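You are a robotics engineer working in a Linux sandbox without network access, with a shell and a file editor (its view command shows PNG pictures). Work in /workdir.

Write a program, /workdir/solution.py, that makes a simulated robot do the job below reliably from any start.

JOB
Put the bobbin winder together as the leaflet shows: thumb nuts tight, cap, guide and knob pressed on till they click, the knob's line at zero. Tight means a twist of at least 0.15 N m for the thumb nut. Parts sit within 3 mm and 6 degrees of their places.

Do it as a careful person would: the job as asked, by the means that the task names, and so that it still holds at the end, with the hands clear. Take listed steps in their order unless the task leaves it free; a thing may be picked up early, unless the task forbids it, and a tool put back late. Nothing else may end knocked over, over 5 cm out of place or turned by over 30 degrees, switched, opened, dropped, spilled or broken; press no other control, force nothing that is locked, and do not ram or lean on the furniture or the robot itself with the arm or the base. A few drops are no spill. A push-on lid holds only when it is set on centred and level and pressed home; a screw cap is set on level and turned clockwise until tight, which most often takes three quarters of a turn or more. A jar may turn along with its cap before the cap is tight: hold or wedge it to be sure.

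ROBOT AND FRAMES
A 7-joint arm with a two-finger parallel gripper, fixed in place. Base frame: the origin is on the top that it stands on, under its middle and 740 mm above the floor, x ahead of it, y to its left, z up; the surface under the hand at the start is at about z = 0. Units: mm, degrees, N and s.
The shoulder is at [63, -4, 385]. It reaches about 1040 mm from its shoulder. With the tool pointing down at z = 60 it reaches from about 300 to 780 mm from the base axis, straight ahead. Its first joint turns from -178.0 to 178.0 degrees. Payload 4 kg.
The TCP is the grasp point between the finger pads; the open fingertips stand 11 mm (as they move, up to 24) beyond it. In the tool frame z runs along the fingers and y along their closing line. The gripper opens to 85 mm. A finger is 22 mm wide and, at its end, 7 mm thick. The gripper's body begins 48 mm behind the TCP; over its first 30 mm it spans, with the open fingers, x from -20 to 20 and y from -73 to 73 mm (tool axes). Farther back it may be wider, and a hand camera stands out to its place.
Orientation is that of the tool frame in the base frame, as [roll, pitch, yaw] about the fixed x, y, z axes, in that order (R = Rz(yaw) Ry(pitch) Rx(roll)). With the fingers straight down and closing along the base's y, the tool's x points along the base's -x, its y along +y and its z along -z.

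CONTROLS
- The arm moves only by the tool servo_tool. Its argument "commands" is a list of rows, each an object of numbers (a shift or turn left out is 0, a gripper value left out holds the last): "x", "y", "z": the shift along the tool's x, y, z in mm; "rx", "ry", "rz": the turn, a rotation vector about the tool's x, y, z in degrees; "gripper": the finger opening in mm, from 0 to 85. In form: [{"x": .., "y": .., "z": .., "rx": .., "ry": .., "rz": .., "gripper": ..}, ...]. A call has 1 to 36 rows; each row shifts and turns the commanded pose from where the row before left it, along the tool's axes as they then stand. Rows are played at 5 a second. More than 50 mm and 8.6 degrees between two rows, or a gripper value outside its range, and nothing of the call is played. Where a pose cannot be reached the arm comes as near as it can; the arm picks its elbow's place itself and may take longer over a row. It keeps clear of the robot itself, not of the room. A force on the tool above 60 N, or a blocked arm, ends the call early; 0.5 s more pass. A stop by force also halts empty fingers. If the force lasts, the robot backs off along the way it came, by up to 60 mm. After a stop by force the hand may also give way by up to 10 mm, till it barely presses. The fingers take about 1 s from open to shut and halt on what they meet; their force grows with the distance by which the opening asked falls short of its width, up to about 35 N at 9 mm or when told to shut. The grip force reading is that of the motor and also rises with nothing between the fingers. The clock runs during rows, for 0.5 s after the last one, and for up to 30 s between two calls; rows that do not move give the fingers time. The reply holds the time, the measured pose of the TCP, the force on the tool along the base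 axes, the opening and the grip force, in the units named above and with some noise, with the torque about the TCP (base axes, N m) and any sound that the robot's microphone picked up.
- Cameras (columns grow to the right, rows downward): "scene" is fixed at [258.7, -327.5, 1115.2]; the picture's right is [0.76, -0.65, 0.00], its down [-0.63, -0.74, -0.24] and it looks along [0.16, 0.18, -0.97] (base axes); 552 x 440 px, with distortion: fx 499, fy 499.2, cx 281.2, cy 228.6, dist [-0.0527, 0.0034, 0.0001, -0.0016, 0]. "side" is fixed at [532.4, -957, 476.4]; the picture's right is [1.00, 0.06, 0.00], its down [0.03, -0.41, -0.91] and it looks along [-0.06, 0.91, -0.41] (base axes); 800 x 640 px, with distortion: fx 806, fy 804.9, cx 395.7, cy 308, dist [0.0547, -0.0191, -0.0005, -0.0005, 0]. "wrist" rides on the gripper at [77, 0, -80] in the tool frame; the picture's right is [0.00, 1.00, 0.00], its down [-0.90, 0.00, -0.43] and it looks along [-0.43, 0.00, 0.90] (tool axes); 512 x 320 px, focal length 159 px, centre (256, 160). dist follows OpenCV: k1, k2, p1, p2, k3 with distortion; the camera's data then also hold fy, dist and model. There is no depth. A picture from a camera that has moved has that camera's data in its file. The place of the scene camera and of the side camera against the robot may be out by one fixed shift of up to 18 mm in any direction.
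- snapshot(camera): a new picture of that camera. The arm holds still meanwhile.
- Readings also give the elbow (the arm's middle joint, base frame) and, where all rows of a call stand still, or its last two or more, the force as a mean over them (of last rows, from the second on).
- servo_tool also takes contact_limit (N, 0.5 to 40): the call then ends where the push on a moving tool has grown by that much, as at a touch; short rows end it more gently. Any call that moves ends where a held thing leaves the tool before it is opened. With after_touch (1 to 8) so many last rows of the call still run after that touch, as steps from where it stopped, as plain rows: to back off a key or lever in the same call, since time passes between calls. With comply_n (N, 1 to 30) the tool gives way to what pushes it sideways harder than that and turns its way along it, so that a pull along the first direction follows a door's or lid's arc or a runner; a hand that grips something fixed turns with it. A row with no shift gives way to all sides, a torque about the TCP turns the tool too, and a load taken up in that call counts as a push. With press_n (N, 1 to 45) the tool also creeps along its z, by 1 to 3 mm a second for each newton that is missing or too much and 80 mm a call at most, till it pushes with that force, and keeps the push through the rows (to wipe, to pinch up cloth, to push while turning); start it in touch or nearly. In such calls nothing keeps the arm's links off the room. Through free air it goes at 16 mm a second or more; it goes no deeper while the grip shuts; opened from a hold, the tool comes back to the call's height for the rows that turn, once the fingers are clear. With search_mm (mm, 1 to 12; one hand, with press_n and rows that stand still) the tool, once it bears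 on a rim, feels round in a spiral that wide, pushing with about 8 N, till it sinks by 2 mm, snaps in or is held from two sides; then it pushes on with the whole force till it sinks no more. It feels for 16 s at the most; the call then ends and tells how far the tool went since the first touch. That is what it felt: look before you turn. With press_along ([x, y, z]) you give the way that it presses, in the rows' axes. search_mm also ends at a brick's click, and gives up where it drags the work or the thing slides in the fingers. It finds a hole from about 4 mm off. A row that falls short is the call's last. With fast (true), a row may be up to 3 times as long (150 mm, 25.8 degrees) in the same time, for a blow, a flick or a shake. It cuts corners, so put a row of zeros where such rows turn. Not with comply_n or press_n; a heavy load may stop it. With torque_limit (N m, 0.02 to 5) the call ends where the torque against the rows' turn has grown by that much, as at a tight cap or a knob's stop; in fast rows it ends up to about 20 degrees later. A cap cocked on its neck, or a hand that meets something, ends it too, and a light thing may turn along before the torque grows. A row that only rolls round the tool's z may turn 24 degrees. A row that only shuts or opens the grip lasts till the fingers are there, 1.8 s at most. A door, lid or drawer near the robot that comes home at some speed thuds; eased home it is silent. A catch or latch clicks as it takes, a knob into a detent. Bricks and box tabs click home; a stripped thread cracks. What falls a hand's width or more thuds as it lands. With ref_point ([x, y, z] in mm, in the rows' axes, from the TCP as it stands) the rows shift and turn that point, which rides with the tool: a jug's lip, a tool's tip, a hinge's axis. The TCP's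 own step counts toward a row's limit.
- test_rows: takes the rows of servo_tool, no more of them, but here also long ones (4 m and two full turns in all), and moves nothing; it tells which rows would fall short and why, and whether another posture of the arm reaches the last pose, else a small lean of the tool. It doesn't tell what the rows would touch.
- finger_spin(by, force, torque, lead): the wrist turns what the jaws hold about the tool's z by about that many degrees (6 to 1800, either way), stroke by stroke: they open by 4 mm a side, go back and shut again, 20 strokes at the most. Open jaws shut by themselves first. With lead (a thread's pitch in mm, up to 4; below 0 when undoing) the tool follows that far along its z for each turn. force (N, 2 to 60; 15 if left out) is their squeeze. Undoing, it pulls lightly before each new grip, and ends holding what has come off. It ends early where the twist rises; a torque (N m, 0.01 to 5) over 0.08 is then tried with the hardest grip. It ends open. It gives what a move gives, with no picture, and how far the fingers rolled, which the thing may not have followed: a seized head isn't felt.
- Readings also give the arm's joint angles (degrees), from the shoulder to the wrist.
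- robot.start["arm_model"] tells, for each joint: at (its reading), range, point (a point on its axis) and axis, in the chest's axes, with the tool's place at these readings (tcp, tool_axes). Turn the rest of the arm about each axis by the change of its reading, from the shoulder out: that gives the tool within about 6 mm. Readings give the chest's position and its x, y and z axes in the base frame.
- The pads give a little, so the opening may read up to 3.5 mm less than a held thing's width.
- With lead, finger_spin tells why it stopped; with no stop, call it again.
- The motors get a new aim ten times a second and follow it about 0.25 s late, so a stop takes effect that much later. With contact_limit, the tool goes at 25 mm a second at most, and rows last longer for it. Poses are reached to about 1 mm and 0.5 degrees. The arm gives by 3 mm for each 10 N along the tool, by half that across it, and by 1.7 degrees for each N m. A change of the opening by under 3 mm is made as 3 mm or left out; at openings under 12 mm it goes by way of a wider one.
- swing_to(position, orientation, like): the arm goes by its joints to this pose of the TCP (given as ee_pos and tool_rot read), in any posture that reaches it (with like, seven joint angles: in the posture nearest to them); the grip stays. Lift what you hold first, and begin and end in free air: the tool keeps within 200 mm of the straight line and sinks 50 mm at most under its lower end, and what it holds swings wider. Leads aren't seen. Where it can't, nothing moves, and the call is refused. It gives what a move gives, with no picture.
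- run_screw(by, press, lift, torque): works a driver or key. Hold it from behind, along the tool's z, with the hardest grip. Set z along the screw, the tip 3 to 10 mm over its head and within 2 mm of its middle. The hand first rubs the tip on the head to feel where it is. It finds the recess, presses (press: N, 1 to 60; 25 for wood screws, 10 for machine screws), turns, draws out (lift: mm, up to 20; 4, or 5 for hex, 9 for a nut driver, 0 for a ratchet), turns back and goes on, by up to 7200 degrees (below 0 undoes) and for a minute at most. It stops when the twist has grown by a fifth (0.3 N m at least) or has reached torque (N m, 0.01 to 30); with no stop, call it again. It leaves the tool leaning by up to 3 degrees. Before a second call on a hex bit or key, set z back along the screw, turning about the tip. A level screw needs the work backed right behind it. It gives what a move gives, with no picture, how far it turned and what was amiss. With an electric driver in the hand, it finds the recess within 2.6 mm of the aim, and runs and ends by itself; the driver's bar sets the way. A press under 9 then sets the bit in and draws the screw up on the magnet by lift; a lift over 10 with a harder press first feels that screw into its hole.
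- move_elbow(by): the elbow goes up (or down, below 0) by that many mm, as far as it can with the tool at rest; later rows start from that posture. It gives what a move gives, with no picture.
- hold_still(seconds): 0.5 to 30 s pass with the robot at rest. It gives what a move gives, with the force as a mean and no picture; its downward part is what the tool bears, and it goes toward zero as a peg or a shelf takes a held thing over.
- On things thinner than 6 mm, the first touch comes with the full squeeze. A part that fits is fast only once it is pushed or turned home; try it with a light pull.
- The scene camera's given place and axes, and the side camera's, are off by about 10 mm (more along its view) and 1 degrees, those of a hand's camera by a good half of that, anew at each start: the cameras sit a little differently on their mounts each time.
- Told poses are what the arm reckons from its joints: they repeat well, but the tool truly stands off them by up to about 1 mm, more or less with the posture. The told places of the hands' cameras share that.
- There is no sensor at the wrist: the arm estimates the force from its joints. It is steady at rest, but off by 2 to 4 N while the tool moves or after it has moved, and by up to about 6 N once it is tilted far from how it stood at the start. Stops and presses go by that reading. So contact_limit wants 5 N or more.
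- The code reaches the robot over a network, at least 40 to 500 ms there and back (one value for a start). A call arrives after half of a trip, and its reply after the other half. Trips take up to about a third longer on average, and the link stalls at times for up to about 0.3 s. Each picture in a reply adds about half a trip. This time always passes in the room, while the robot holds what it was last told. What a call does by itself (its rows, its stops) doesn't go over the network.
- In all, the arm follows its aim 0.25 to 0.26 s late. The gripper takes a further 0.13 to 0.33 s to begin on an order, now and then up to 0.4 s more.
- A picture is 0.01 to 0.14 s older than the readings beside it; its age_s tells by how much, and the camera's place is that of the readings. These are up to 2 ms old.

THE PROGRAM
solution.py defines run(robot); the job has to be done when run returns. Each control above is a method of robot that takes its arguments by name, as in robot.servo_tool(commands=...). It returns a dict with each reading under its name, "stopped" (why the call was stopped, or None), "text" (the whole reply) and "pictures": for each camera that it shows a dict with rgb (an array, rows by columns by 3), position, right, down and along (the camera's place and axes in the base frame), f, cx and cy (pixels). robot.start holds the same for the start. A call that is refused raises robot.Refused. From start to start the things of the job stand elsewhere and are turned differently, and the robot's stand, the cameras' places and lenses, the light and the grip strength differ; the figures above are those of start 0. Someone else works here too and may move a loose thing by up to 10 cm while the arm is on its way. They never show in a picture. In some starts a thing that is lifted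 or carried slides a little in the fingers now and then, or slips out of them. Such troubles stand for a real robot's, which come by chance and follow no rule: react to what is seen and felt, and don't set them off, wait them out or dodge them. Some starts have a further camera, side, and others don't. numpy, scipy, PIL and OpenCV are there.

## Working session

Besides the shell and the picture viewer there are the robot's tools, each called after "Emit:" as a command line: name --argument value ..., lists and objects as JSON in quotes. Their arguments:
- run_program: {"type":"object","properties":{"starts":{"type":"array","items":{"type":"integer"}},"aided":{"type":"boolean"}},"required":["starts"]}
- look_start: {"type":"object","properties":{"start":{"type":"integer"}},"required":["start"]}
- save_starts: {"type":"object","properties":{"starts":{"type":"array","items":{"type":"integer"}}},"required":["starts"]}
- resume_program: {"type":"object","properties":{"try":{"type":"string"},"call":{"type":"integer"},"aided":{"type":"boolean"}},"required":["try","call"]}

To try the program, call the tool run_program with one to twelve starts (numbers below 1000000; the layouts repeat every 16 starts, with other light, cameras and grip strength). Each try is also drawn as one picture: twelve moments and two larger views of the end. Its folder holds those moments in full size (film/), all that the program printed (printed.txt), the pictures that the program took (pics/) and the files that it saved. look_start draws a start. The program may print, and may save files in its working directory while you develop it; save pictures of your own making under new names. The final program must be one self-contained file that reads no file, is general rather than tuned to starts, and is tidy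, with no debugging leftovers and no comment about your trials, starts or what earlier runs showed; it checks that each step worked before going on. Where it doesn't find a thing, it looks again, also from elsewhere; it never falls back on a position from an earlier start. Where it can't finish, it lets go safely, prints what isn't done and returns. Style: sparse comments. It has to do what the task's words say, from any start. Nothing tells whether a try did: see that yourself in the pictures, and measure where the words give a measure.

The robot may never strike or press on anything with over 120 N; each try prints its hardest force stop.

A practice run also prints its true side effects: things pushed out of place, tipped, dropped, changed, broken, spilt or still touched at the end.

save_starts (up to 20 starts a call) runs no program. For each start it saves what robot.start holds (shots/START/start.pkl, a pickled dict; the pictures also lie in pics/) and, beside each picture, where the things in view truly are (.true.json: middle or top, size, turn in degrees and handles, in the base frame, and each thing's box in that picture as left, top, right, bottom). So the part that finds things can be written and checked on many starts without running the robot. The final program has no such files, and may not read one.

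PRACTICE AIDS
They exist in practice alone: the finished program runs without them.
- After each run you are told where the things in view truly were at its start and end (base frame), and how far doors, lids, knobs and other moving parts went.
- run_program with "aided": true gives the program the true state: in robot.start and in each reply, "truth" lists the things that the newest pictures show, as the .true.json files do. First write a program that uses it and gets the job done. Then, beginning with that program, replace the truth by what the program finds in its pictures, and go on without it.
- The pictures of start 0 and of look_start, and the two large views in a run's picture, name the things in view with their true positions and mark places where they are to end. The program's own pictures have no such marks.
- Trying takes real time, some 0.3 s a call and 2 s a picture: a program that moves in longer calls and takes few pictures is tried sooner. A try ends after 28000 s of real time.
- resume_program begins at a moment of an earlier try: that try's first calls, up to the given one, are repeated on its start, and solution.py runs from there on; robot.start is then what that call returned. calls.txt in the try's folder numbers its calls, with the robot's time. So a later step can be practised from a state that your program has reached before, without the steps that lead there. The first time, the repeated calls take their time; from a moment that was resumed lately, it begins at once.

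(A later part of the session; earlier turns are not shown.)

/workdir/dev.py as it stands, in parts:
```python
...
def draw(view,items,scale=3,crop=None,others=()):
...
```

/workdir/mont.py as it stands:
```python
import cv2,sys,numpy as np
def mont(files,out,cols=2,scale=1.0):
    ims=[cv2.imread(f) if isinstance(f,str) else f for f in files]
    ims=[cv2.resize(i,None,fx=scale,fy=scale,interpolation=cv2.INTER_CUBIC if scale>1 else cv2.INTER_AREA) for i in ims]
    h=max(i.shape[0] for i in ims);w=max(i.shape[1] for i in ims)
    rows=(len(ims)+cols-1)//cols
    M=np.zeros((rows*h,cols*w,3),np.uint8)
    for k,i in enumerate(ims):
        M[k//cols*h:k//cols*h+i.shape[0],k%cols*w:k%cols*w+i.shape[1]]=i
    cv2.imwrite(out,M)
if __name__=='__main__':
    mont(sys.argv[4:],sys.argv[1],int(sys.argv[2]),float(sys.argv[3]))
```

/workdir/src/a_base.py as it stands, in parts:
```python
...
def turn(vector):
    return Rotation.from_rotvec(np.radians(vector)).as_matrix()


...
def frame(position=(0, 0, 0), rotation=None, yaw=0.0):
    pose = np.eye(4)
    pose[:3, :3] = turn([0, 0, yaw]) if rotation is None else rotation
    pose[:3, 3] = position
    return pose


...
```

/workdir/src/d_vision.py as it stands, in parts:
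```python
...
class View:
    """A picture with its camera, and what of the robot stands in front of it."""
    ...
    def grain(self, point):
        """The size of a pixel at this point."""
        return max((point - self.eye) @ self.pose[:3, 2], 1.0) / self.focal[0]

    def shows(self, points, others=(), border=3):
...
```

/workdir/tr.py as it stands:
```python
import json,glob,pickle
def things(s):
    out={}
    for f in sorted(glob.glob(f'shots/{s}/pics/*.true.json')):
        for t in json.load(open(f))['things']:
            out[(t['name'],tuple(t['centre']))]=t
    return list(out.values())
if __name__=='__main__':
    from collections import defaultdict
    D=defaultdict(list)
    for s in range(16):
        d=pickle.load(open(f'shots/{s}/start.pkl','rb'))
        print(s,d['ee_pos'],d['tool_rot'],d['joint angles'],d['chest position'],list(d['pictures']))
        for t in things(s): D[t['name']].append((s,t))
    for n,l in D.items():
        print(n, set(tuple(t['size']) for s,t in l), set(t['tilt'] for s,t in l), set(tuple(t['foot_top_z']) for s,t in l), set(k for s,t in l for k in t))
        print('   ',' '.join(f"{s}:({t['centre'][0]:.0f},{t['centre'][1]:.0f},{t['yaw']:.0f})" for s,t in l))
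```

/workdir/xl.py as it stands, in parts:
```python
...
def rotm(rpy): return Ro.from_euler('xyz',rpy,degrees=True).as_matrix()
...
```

View /workdir/start0/pics/000_scene.png

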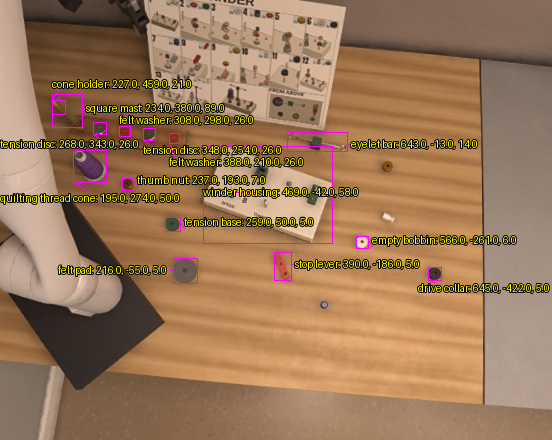

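```bash
cd /workdir && cat t1.py && cat > t2.py <<'E'
from dev import *
S=pickle.load(open('runs/007_start0/close.pkl','rb'))
print([(i,s['tag']) for i,s in enumerate(S)])
S6=pickle.load(open('runs/006_start0/close.pkl','rb'))
print([(i,s['tag']) for i,s in enumerate(S6)])
ims=[s['pictures']['wrist']['rgb'][...,::-1] for s in S if s['tag'] not in('hand','grip')]
mont(ims[:16],'v/a.png',4,1); mont(ims[16:],'v/b.png',4,1)
E
python t2.py; ls runs/005_start0 runs/005_start0/pics; python tr.py | tail -34 | cut -c1-420
```

```text
from dev import *
from xl import rotm
x,Q,V=pickle.load(open('ba0.pkl','rb'))
S=[d for d in pickle.load(open('runs/006_start0/close.pkl','rb')) if d['tag'] in('H','Hc')]; S=S[:12]+S[19:]
views=[]
for d,q in zip(S,Q):
    v=View(d['pictures']['wrist'],tool=frame(d['ee_pos'],rotm(d['tool_rot']))); v.pose=frame(q[0],q[1]); views.append(v)
def pin(x,y,r,z0,z1): return lathe((r,z0),(r,z1-r*.6),(r*.55,z1),at=(x,y),edges='outline')
def make(p,k):
    g=type('P',(),p); T=g.top
    P=box(-g.L,g.L,-g.W,g.W,0,g.e,'top outline')+box(g.sx-g.s,g.sx+g.s,g.sy-g.s,g.sy+g.s,T,g.sz)+box(g.b0,g.b1,g.b2,g.b3,T,g.bz)
    P+=pin(g.cx,g.cy,g.cr,T,g.cz)+pin(g.tx,g.ty,g.r,T,g.tz)+pin(g.px,g.py,g.r,T,g.pz)+pin(g.vx,g.vy,g.r,g.bz,g.vz)+pin(g.wx,g.wy,g.wr,g.bz,g.wz)
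    P+=pin(g.gx,g.gy,g.r,T,g.gz)+pin(g.kx,g.ky,g.r,T,g.kz)+lathe((g.R,T),(g.R,g.Rz),at=(g.gx,g.gy),edges='outline')+lathe((g.R,T),(g.R,g.Rz),at=(g.kx,g.ky),edges='outline')
    return Shape(P,[rectangle(g.sx-g.h,g.sx+g.h,g.sy-g.h,g.sy+g.h,g.sz)]),frame([g.X,g.Y,0],yaw=g.yaw)
p=dict(X=469,Y=-42,yaw=-60,L=129,W=69.2,e=52,top=53,sx=-27.5,sy=32.5,s=12,sz=75,h=7,b0=91,b1=109,b2=5,b3=48,bz=63,cx=-92,cy=32,cr=4,cz=116,tx=8,ty=-38,tz=106,r=3,px=95,py=-38,pz=84,vx=100,vy=38,vz=85,wx=100,wy=13,wr=2,wz=70,gx=38,gy=32,gz=66,kx=-72,ky=-38,kz=66,R=6.5,Rz=54)
p=fit_dims(make,p,[(v,()) for v in views],reaches=(2.5,2,1.5,1,1))
mont([draw(views[i],[make(p,0)],3)[150:750,350:1200] for i in (0,2,12,16)],'v/a.png',2,1)
[(0, 'hand'), (1, 'hand'), (2, 'hand'), (3, 'hand'), (4, 'grip'), (5, 'grip'), (6, 'grip'), (7, 'grip'), (8, 'grip'), (9, 'base'), (10, 'base'), (11, 'pad'), (12, 'lever'), (13, 'lever'), (14, 'cap'), (15, 'cap'), (16, 'bobbin'), (17, 'bobbin'), (18, 'guide'), (19, 'guide'), (20, 'guide'), (21, 'nut2'), (22, 'nut2'), (23, 'w1'), (24, 'w1'), (25, 'd1'), (26, 'd1'), (27, 'spring'), (28, 'holder'), (29, 'holder'), (30, 'cone'), (31, 'mast'), (32, 'bar'), (33, 'bar')]
[(0, 'H'), (1, 'H'), (2, 'H'), (3, 'H'), (4, 'H'), (5, 'H'), (6, 'H'), (7, 'H'), (8, 'H'), (9, 'H'), (10, 'H'), (11, 'H'), (12, 'H'), (13, 'H'), (14, 'H'), (15, 'H'), (16, 'Hc'), (17, 'Hc'), (18, 'Hc'), (19, 'Hc'), (20, 'Hc'), (21, 'Hc'), (22, 'Hc'), (23, 'Hc'), (24, 'Hc'), (25, 'Hc'), (26, 'Hc'), (27, 'Hc'), (28, 'grip'), (29, 'grip'), (30, 'grip'), (31, 'grip'), (32, 'grip'), (33, 'grip'), (34, 'base'), (35, 'base'), (36, 'lever'), (37, 'lever'), (38, 'cap'), (39, 'cap'), (40, 'collar'), (41, 'bobbin'), (42, 'bobbin'), (43, 'guide'), (44, 'guide'), (45, 'nut2'), (46, 'bar'), (47, 'w1'), (48, 'd1'), (49, 'nut'), (50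, 'holder'), (51, 'knob'), (52, 'cone')]
runs/005_start0:
calls.txt
film
film.png
leaf.pkl
pics
printed.txt
solution.py

runs/005_start0/pics:
000_scene.json
000_scene.png
000_side.json
000_side.png
000_wrist.json
000_wrist.png
002_wrist.json
002_wrist.png
005_wrist.json
005_wrist.png
008_wrist.json
008_wrist.png
010_wrist.json
010_wrist.png
012_wrist.json
012_wrist.png
014_wrist.json
014_wrist.png
017_wrist.json
017_wrist.png
019_wrist.json
019_wrist.png
021_wrist.json
021_wrist.png
023_wrist.json
023_wrist.png
026_wrist.json
026_wrist.png
10 [465.4, -5.5, 329.0] [179.9, -0.1, 179.9] [-46.6, 37.3, -74.2, 98.6, 37.2, 73.7, 143.9] [-0.2, 0.1, 384.9] ['scene', 'wrist', 'side']
11 [373.3, 358.5, 283.0] [180.0, 0.0, -180.0] [43.6, 29.6, -7.7, 91.0, 4.4, 59.7, 127.4] [-0.1, 0.1, 385.0] ['scene', 'wrist', 'side']
12 [507.4, -194.4, 315.4] [-179.9, 0.0, -179.9] [0.1, 31.6, 38.1, 86.8, -20.2, 68.7, -138.7] [0.1, 0.0, 384.8] ['scene', 'wrist', 'side']
13 [143.1, -436.6, 304.4] [179.9, 0.0, 179.9] [-76.3, 24.0, 4.4, 95.6, -2.1, 60.6, -98.7] [0.1, -0.0, 384.8] ['scene', 'wrist', 'side']
14 [499.8, -213.3, 358.0] [180.0, 0.0, 179.9] [-5.0, 28.7, 33.9, 81.5, -16.1, 74.7, -140.2] [-0.0, -0.1, 384.7] ['scene', 'wrist', 'side']
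15 [503.1, -205.6, 313.2] [180.0, 0.0, 180.0] [-1.3, 31.8, 38.1, 86.9, -20.4, 68.4, -137.2] [0.1, 0.0, 384.9] ['scene', 'wrist', 'side']
winder housing {(260.0, 140.0, 116.0)} {0} {(0.0, 116.0)} {'name', 'tilt', 'box', 'size', 'yaw', 'foot_top_z', 'centre'}
    0:(469,-42,-60) 1:(527,-38,132) 2:(413,-109,-42) 3:(450,-81,-46) 4:(431,-92,-45) 5:(486,-62,124) 6:(613,-87,127) 7:(444,320,-92) 8:(496,-124,46) 9:(414,-39,-45) 10:(268,-164,-92) 11:(451,55,-59) 12:(438,-64,71) 13:(177,-438,8) 14:(520,-115,125) 15:(156,-243,-178)
tension base {(33.0, 33.0, 10.0)} {0} {(0.0, 10.0)} {'name', 'tilt', 'box', 'size', 'yaw', 'foot_top_z', 'centre'}
    0:(259,50,10) 1:(325,-24,-119) 2:(243,-172,176) 3:(273,-126,160) 4:(249,28,-46) 5:(426,157,66) 6:(324,316,-138) 7:(558,326,-63) 8:(255,-204,118) 9:(513,45,130) 10:(131,-251,-113) 11:(268,140,76) 12:(446,364,-159) 13:(561,-40,-108) 14:(186,164,138) 15:(340,-305,85)
felt washer {(25.0, 25.0, 3.0)} {0} {(24.0, 27.0)} {'name', 'tilt', 'box', 'size', 'yaw', 'foot_top_z', 'centre'}
    0:(308,298,-48) 0:(388,210,-48) 1:(298,211,-42) 1:(387,130,-42) 2:(312,186,-42) 2:(401,106,-42) 3:(327,220,-47) 3:(409,132,-47) 4:(303,223,-47) 4:(385,135,-47) 5:(269,282,-44) 5:(356,199,-44) 6:(286,258,-45) 6:(371,173,-45) 7:(764,120,-177) 7:(644,114,-177) 8:(286,187,-45) 8:(371,103,-45) 9:(289,266,-46) 9:(373,180,-46) 10:(430,203,-84) 10:(441,83,-84) 11:(232,299,-48) 11:(312,210,-48) 12:(251,294,-45) 12:(336,20
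tension disc {(30.0, 30.0, 3.0)} {0} {(24.0, 27.0)} {'name', 'tilt', 'box', 'size', 'yaw', 'foot_top_z', 'centre'}
    0:(268,343,-48) 0:(348,254,-48) 1:(254,251,-42) 1:(342,170,-42) 2:(267,226,-42) 2:(357,146,-42) 3:(287,264,-47) 3:(368,176,-47) 4:(262,267,-47) 4:(344,179,-47) 5:(226,323,-44) 5:(313,240,-44) 6:(244,301,-45) 6:(329,216,-45) 7:(823,123,-177) 7:(704,117,-177) 8:(244,230,-45) 8:(329,145,-45) 9:(247,309,-46) 9:(331,223,-46) 10:(424,262,-84) 10:(435,143,-84) 11:(192,344,-48) 11:(272,254,-48) 12:(208,336,-45) 12:(293,2
tension spring {(20.0, 20.0, 16.0)} {0} {(0.0, 16.0)} {'name', 'tilt', 'box', 'size', 'yaw', 'foot_top_z', 'centre'}
    0:(93,229,-38) 1:(334,347,-126) 2:(315,-277,100) 3:(457,283,-120) 4:(484,35,140) 5:(383,279,18) 6:(137,257,-86) 7:(687,25,-47) 8:(438,3,-111) 9:(224,-106,36) 10:(132,-58,-53) 11:(10,436,128) 12:(188,195,-97) 13:(79,-317,-160) 14:(205,238,69) 15:(466,-38,87)
stop lever {(63.0, 16.0, 10.0)} {0} {(0.0, 10.0)} {'name', 'tilt', 'box', 'size', 'yaw', 'foot_top_z', 'centre'}
    0:(390,-186,74) 1:(445,-131,179) 2:(774,-360,69) 3:(528,88,-27) 4:(409,-305,-78) 5:(509,-380,86) 6:(423,-332,-80) 7:(2,260,180) 8:(391,-29,126) 9:(308,-172,160) 10:(87,-174,76) 11:(336,-148,-175) 12:(626,-135,-99) 13:(222,-560,-165) 14:(351,-212,81) 15:(382,-455,59)
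drive collar {(29.0, 29.0, 10.0)} {0} {(0.0, 10.0)} {'name', 'tilt', 'box', 'size', 'yaw', 'foot_top_z', 'centre'}
    0:(645,-422,98) 1:(672,-326,165) 2:(639,-101,-43) 3:(737,-209,125) 4:(658,-342,-153) 5:(599,19,-77) 6:(536,91,-37) 7:(322,245,95) 8:(592,-351,-156) 9:(603,-50,133) 10:(425,-30,-62) 11:(571,-245,3) 12:(585,-382,91) 13:(321,-255,-82) 14:(336,-126,-148) 15:(216,-409,28)
empty bobbin {(25.0, 25.0, 11.0)} {0} {(0.0, 11.0)} {'name', 'tilt', 'box', 'size', 'yaw', 'foot_top_z', 'centre'}
    0:(566,-261,-62) 1:(532,-237,66) 2:(419,-305,6) 3:(673,-345,-50) 4:(588,-175,-18) 5:(374,-335,-115) 6:(440,-270,-113) 7:(283,379,-76) 8:(319,-345,-88) 9:(499,-198,-128) 10:(273,-399,-135) 11:(413,-206,35) 12:(324,-259,9) 13:(145,-580,-130) 14:(458,-304,-90) 15:(40,-479,52)
felt pad {(54.0, 54.0, 9.0)} {0} {(0.0, 9.0)} {'name', 'tilt', 'box', 'size', 'yaw', 'foot_top_z', 'centre'}
    0:(216,-55,-105) 1:(303,-208,139) 2:(519,-15,137) 3:(356,-233,-74) 4:(381,318,-95) 5:(323,96,55) 6:(372,68,-143) 7:(506,75,-88) 8:(191,-61,84) 9:(397,302,148) 10:(225,64,148) 11:(166,-85,150) 12:(240,54,-41) 13:(248,-245,125) 14:(377,304,-84) 15:(360,-200,115)
cone holder {(27.0, 27.0, 42.0)} {0} {(0.0, 42.0)} {'name', 'tilt', 'box', 'size', 'yaw', 'foot_top_z', 'centre'}
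    0:(227,459,-94) 1:(357,-73,126) 2:(434,52,119) 3:(527,7,-136) 4:(263,-151,42) 5:(232,219,-173) 6:(203,5,-163) 7:(821,328,-102) 8:(506,38,-74) 9:(286,114,-157) 10:(351,18,-178) 11:(297,344,-139) 12:(83,379,146) 13:(266,207,56) 14:(344,1,-177) 15:(219,-103,-27)
quilting thread cone {(52.0, 50.0, 100.0)} {0} {(0.0, 100.0)} {'name', 'tilt', 'box', 'size', 'yaw', 'foot_top_z', 'centre'}
    0:(195,274,43) 1:(177,388,175) 2:(107,333,-90) 3:(225,405,169) 4:(175,378,-76) 5:(26,325,19) 6:(63,284,76) 7:(608,226,15) 8:(329,405,-79) 9:(173,255,-21) 10:(222,242,-74) 11:(7,269,-23) 12:(278,478,-75) 13:(456,163,-176) 14:(464,357,-113) 15:(277,130,-93)
square mast {(12.0, 12.0, 150.0)} {0} {(14.0, 164.0)} {'name', 'tilt', 'box', 'size', 'yaw', 'foot_top_z', 'centre'}
    0:(234,380,-48) 1:(217,285,-42) 2:(230,259,-42) 3:(253,301,-47) 4:(228,303,-47) 5:(190,358,-44) 6:(208,336,-45) 7:(873,126,-177) 8:(208,265,-45) 9:(213,345,-46) 10:(419,312,-84) 11:(159,381,-48) 12:(173,371,-45) 13:(371,144,-88) 14:(244,301,-45) 15:(367,172,-89)
eyelet bar {(149.0, 22.0, 27.0)} {0} {(0.0, 27.0)} {'name', 'tilt', 'box', 'size', 'yaw', 'foot_top_z', 'centre'}
    0:(643,-13,-55) 1:(517,-454,49) 2:(798,-189,114) 3:(851,-150,180) 4:(802,-225,-123) 5:(727,-200,109) 6:(699,-437,-121) 7:(233,145,-135) 8:(808,-201,161) 9:(769,-310,66) 10:(404,-200,-80) 11:(710,-42,-12) 12:(724,-211,-9) 13:(431,-526,94) 14:(768,-256,-40) 15:(401,-663,-18)
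thumb nut {(25.0, 25.0, 14.0)} {0} {(0.0, 14.0)} {'name', 'tilt', 'box', 'size', 'yaw', 'foot_top_z', 'centre'}
    0:(237,193,100) 1:(292,67,-7) 2:(294,41,-74) 3:(234,29,-82) 4:(171,-13,-113) 5:(178,74,-49) 6:(290,22,59) 7:(679,265,179) 8:(202,105,137) 9:(201,-47,-170) 10:(348,254,94) 11:(158,222,-20) 12:(130,297,25) 13:(403,-185,34) 14:(224,3,52) 15:(285,-49,88)
```

View /workdir/v/a.png

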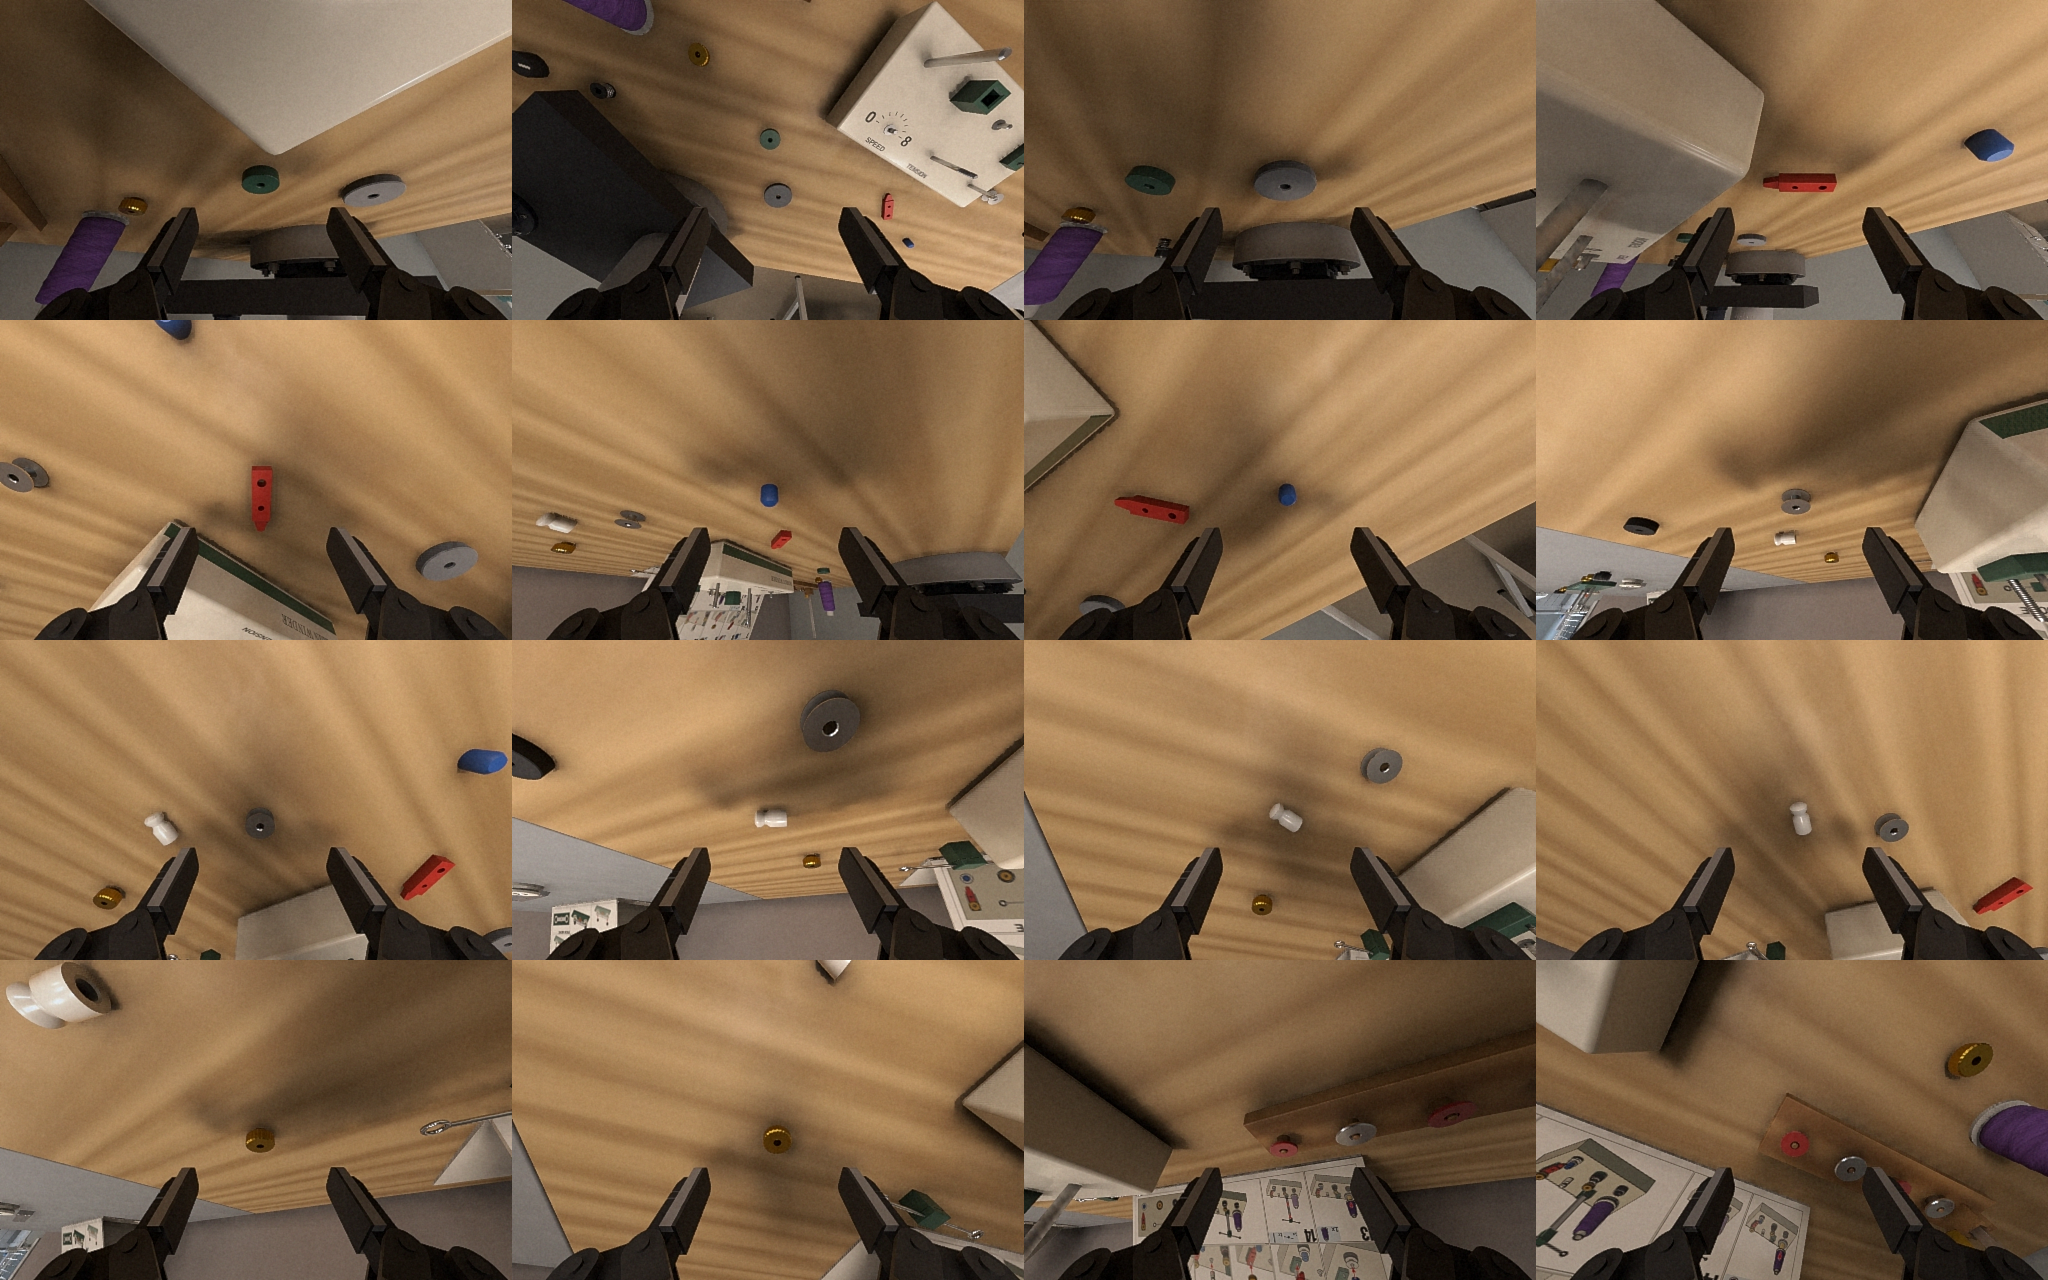

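View /workdir/v/b.png

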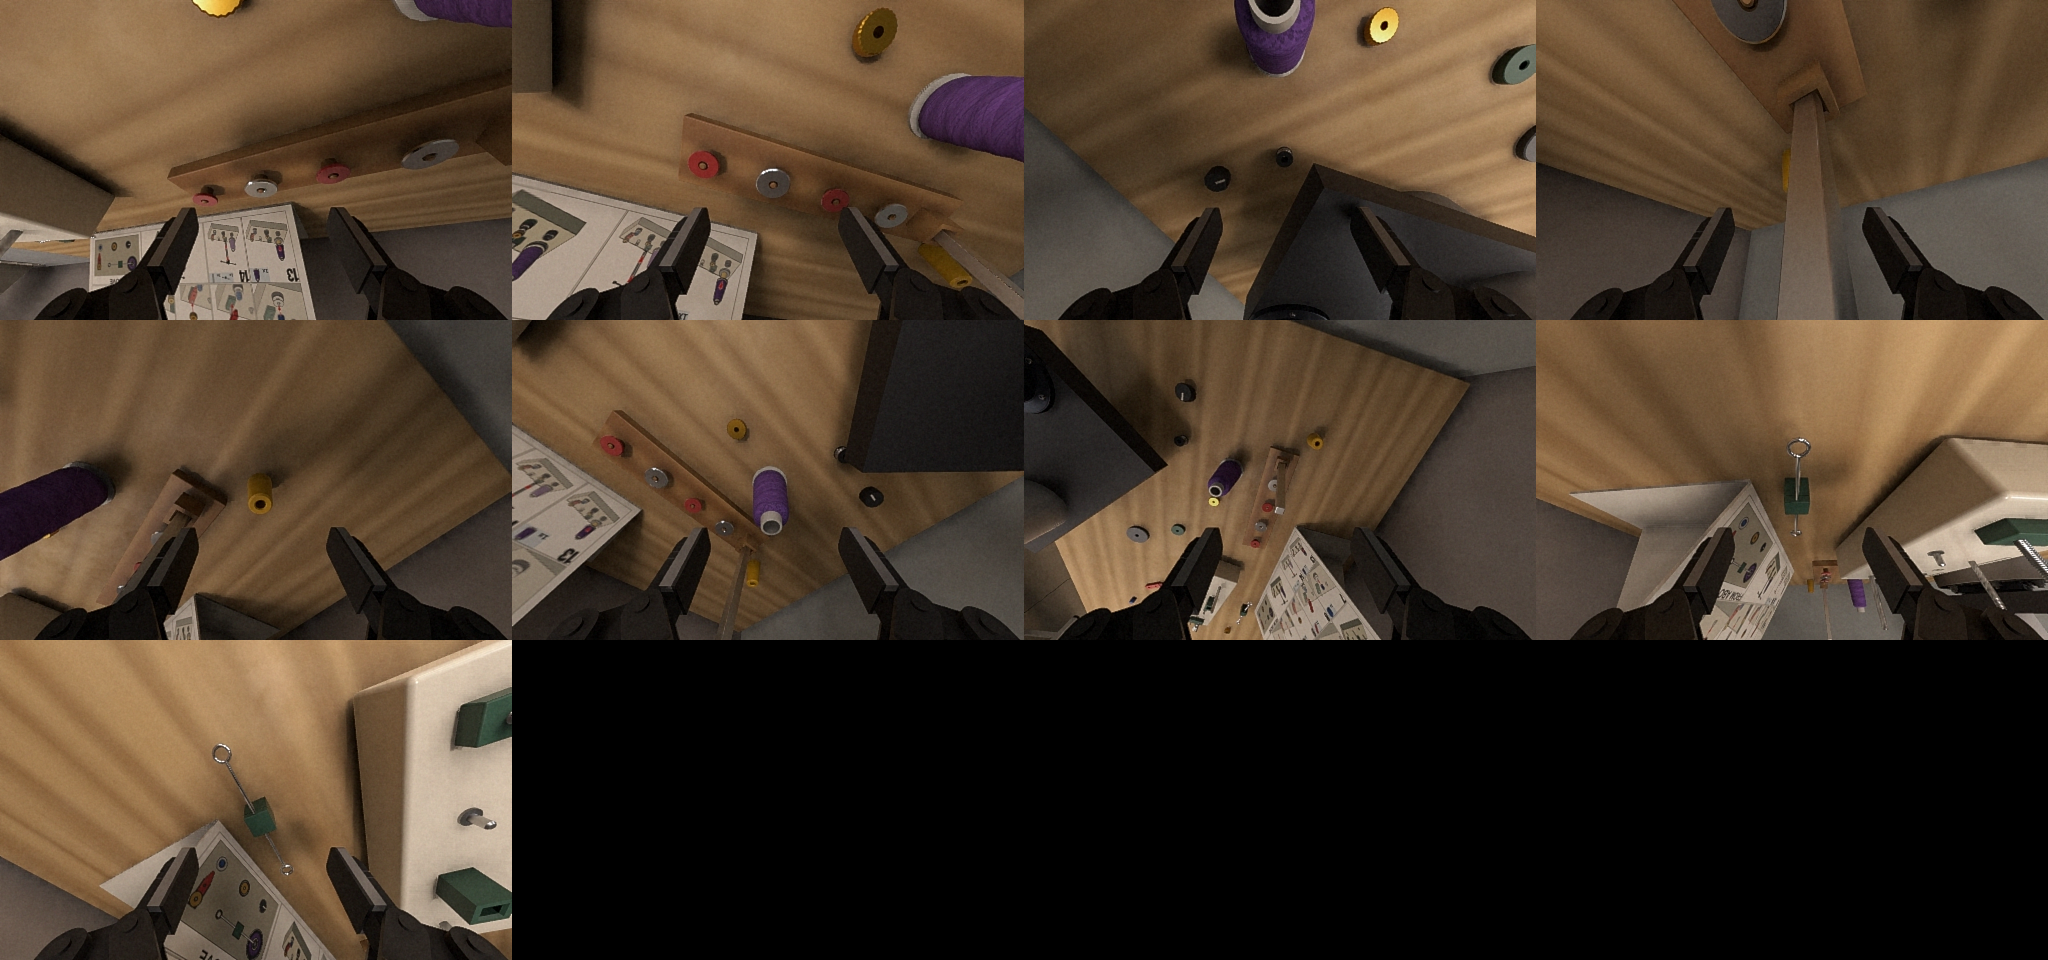

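```bash
cd /workdir && cat rc.py; cat > t3.py <<'E'
from dev import *
S=pickle.load(open('runs/005_start0/leaf.pkl','rb'))
ims=[s['pictures']['wrist']['rgb'][...,::-1] for s in S]
print(len(ims))
mont(ims[:10],'v/a.png',4,1)
E
python t3.py
```

```text
import pickle,numpy as np,cv2
from xl import *
from mont import mont
x,Q,V=pickle.load(open('ba0.pkl','rb'))
def proj(P,q):
    c=(P-q[0])@q[1]; return c[...,:2]/c[...,2:]*159.1+[255.5,159.5]
def W(P): return P@rv([0,0,-60]).T+[469,-42,0]
def samp(P):
    L=[]
    for q,w in zip(Q,V):
        uv=proj(P,q).astype(np.float32); L.append(cv2.remap(w['rgb'],uv[...,0],uv[...,1],cv2.INTER_CUBIC))
    return np.array(L)
def rect(z,s,box):
    xs=np.arange(box[0],box[1],s);ys=np.arange(box[3],box[2],-s); X,Y=np.meshgrid(xs,ys)
    return samp(W(np.stack([X,Y,X*0+z],-1)))
def ruler(m,x0,y1,k,step=10):
    h,w=m.shape[:2]
    for a in range(-300,301,step):
        u=int(round((a-x0)*k)); 
        if 0<=u<w: cv2.line(m,(u,0),(u,8),(0,0,255),1); cv2.putText(m,str(a),(u-10,20),0,.35,(255,255,255))
        u=int(round((y1-a)*k))
        if 0<=u<h: cv2.line(m,(0,u),(8,u),(0,0,255),1); cv2.putText(m,str(a),(10,u+4),0,.35,(255,255,255))
    return m
11
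```

View /workdir/v/a.png

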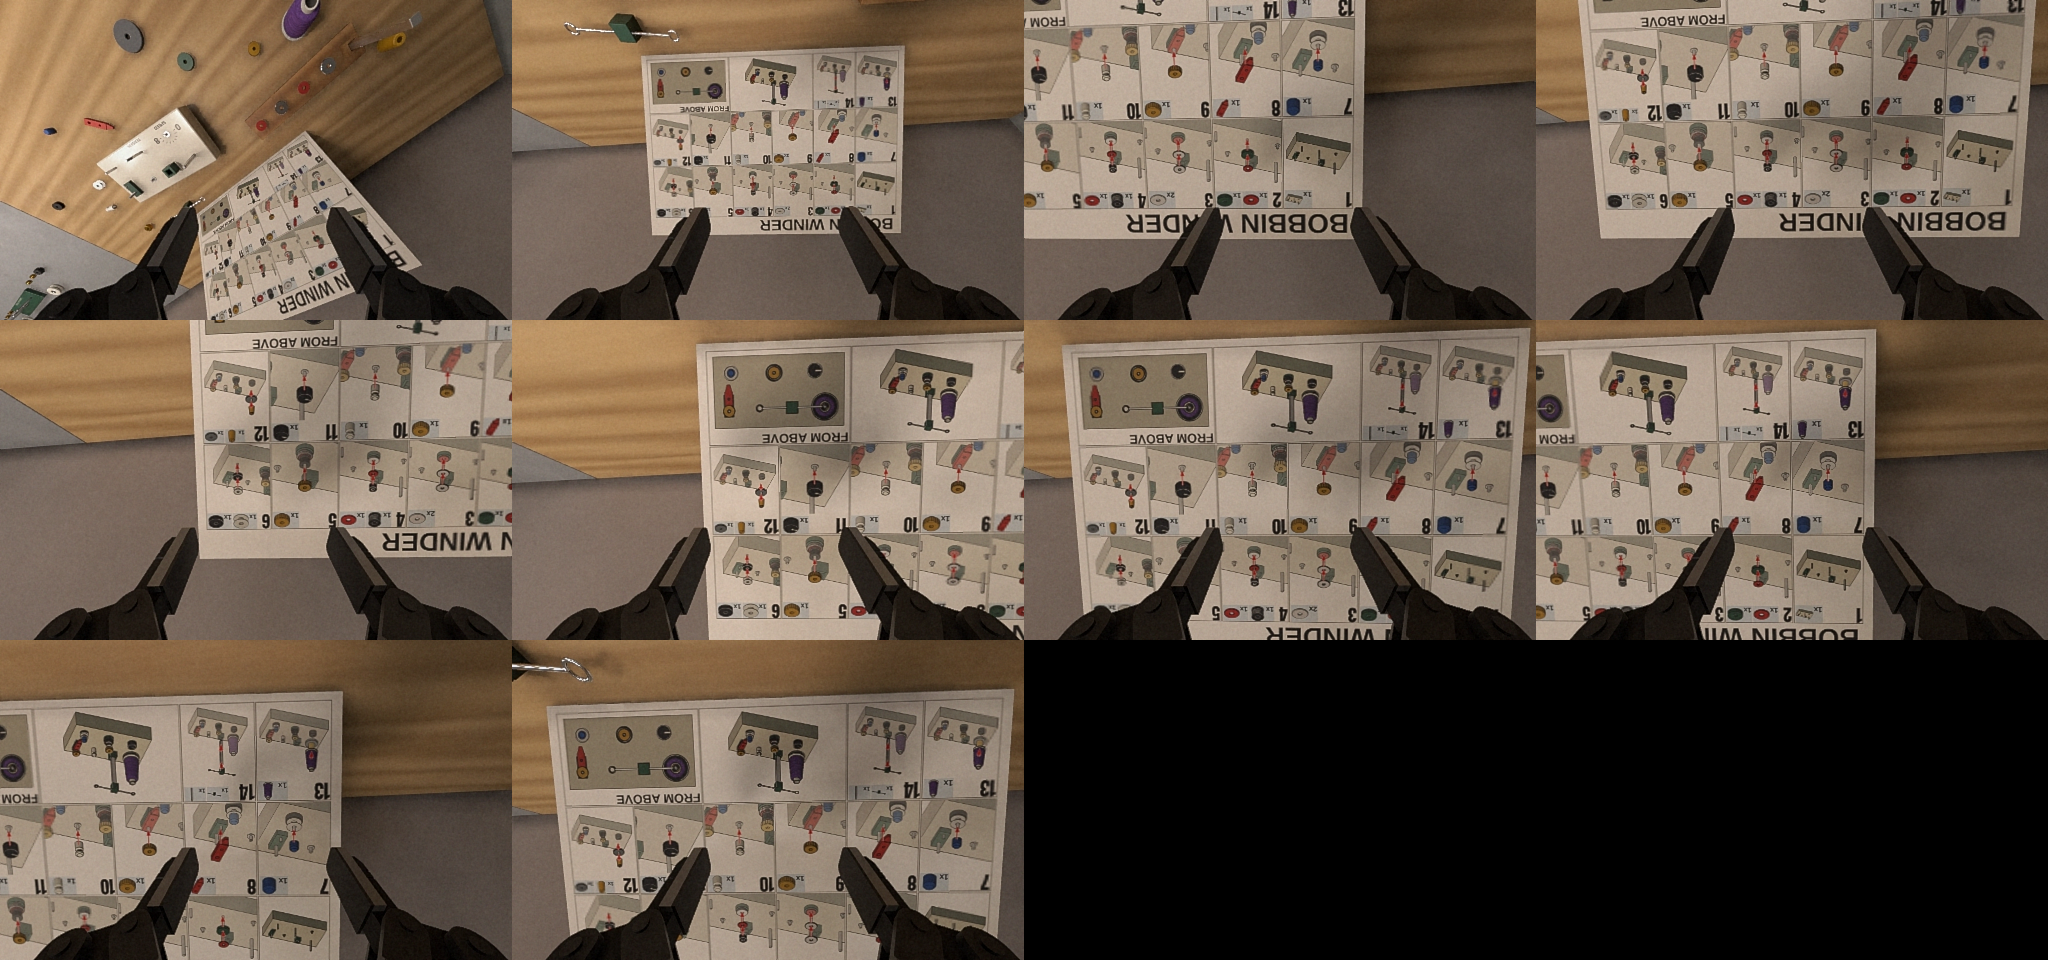

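```bash
cd /workdir && cat > t4.py <<'E'
from dev import *
from xl import rotm
M=frame([-4.58,-6.73,11.56],turn([.12,.10,.12]))
def load(f): return [View(d['pictures']['wrist'],M,frame(d['ee_pos'],rotm(d['tool_rot'])),d['finger_gap']) for d in pickle.load(open(f,'rb')) if 'wrist' in d['pictures']]
V7=load('runs/007_start0/close.pkl'); V6=load('runs/006_start0/close.pkl')
def near(p,n=8,V=None):
    p=np.array(p,float); L=[v for v in (V or V7+V6) if v.shows(p[None],border=20)[0] and (p-v.eye)@v.pose[:3,2]>30]
    return sorted(L,key=lambda v:norm(v.eye-p))[:n]
def crops(p,r,n=8,V=None,items=()):
    out=[]
    for v in near(p,n,V):
        h=int(r/v.grain(np.array(p,float)))+4
        im=draw(v,items,max(2,int(round(125/h))),(p,h)); out.append(cv2.resize(im,(250,250),interpolation=cv2.INTER_CUBIC))
    while len(out)<n: out.append(np.zeros((250,250,3),np.uint8))
    return out
if __name__=='__main__':
    P={'base':(259,50,5,25),'pad':(216,-55,5,35),'lever':(390,-186,5,40),'cap':(403,-311,8,20),'collar':(645,-422,5,22),'bobbin':(566,-261,5,20),'guide':(655,-256,8,22),'nut2':(737,-164,7,20),
      'w1':(388,210,22,22),'d1':(348,254,22,22),'spring':(93,229,8,20),'holder':(227,459,21,30),'knob':(35,300,10,24),'cone':(195,274,50,65),'mast':(234,380,30,50),'bar':(643,-13,14,40)}
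    ims=sum([crops(p[:3],p[3]) for p in P.values()],[])
    mont(ims[:64],'v/a.png',8,1); mont(ims[64:],'v/b.png',8,1)
E
python t4.py
```

```text
(no output)
```

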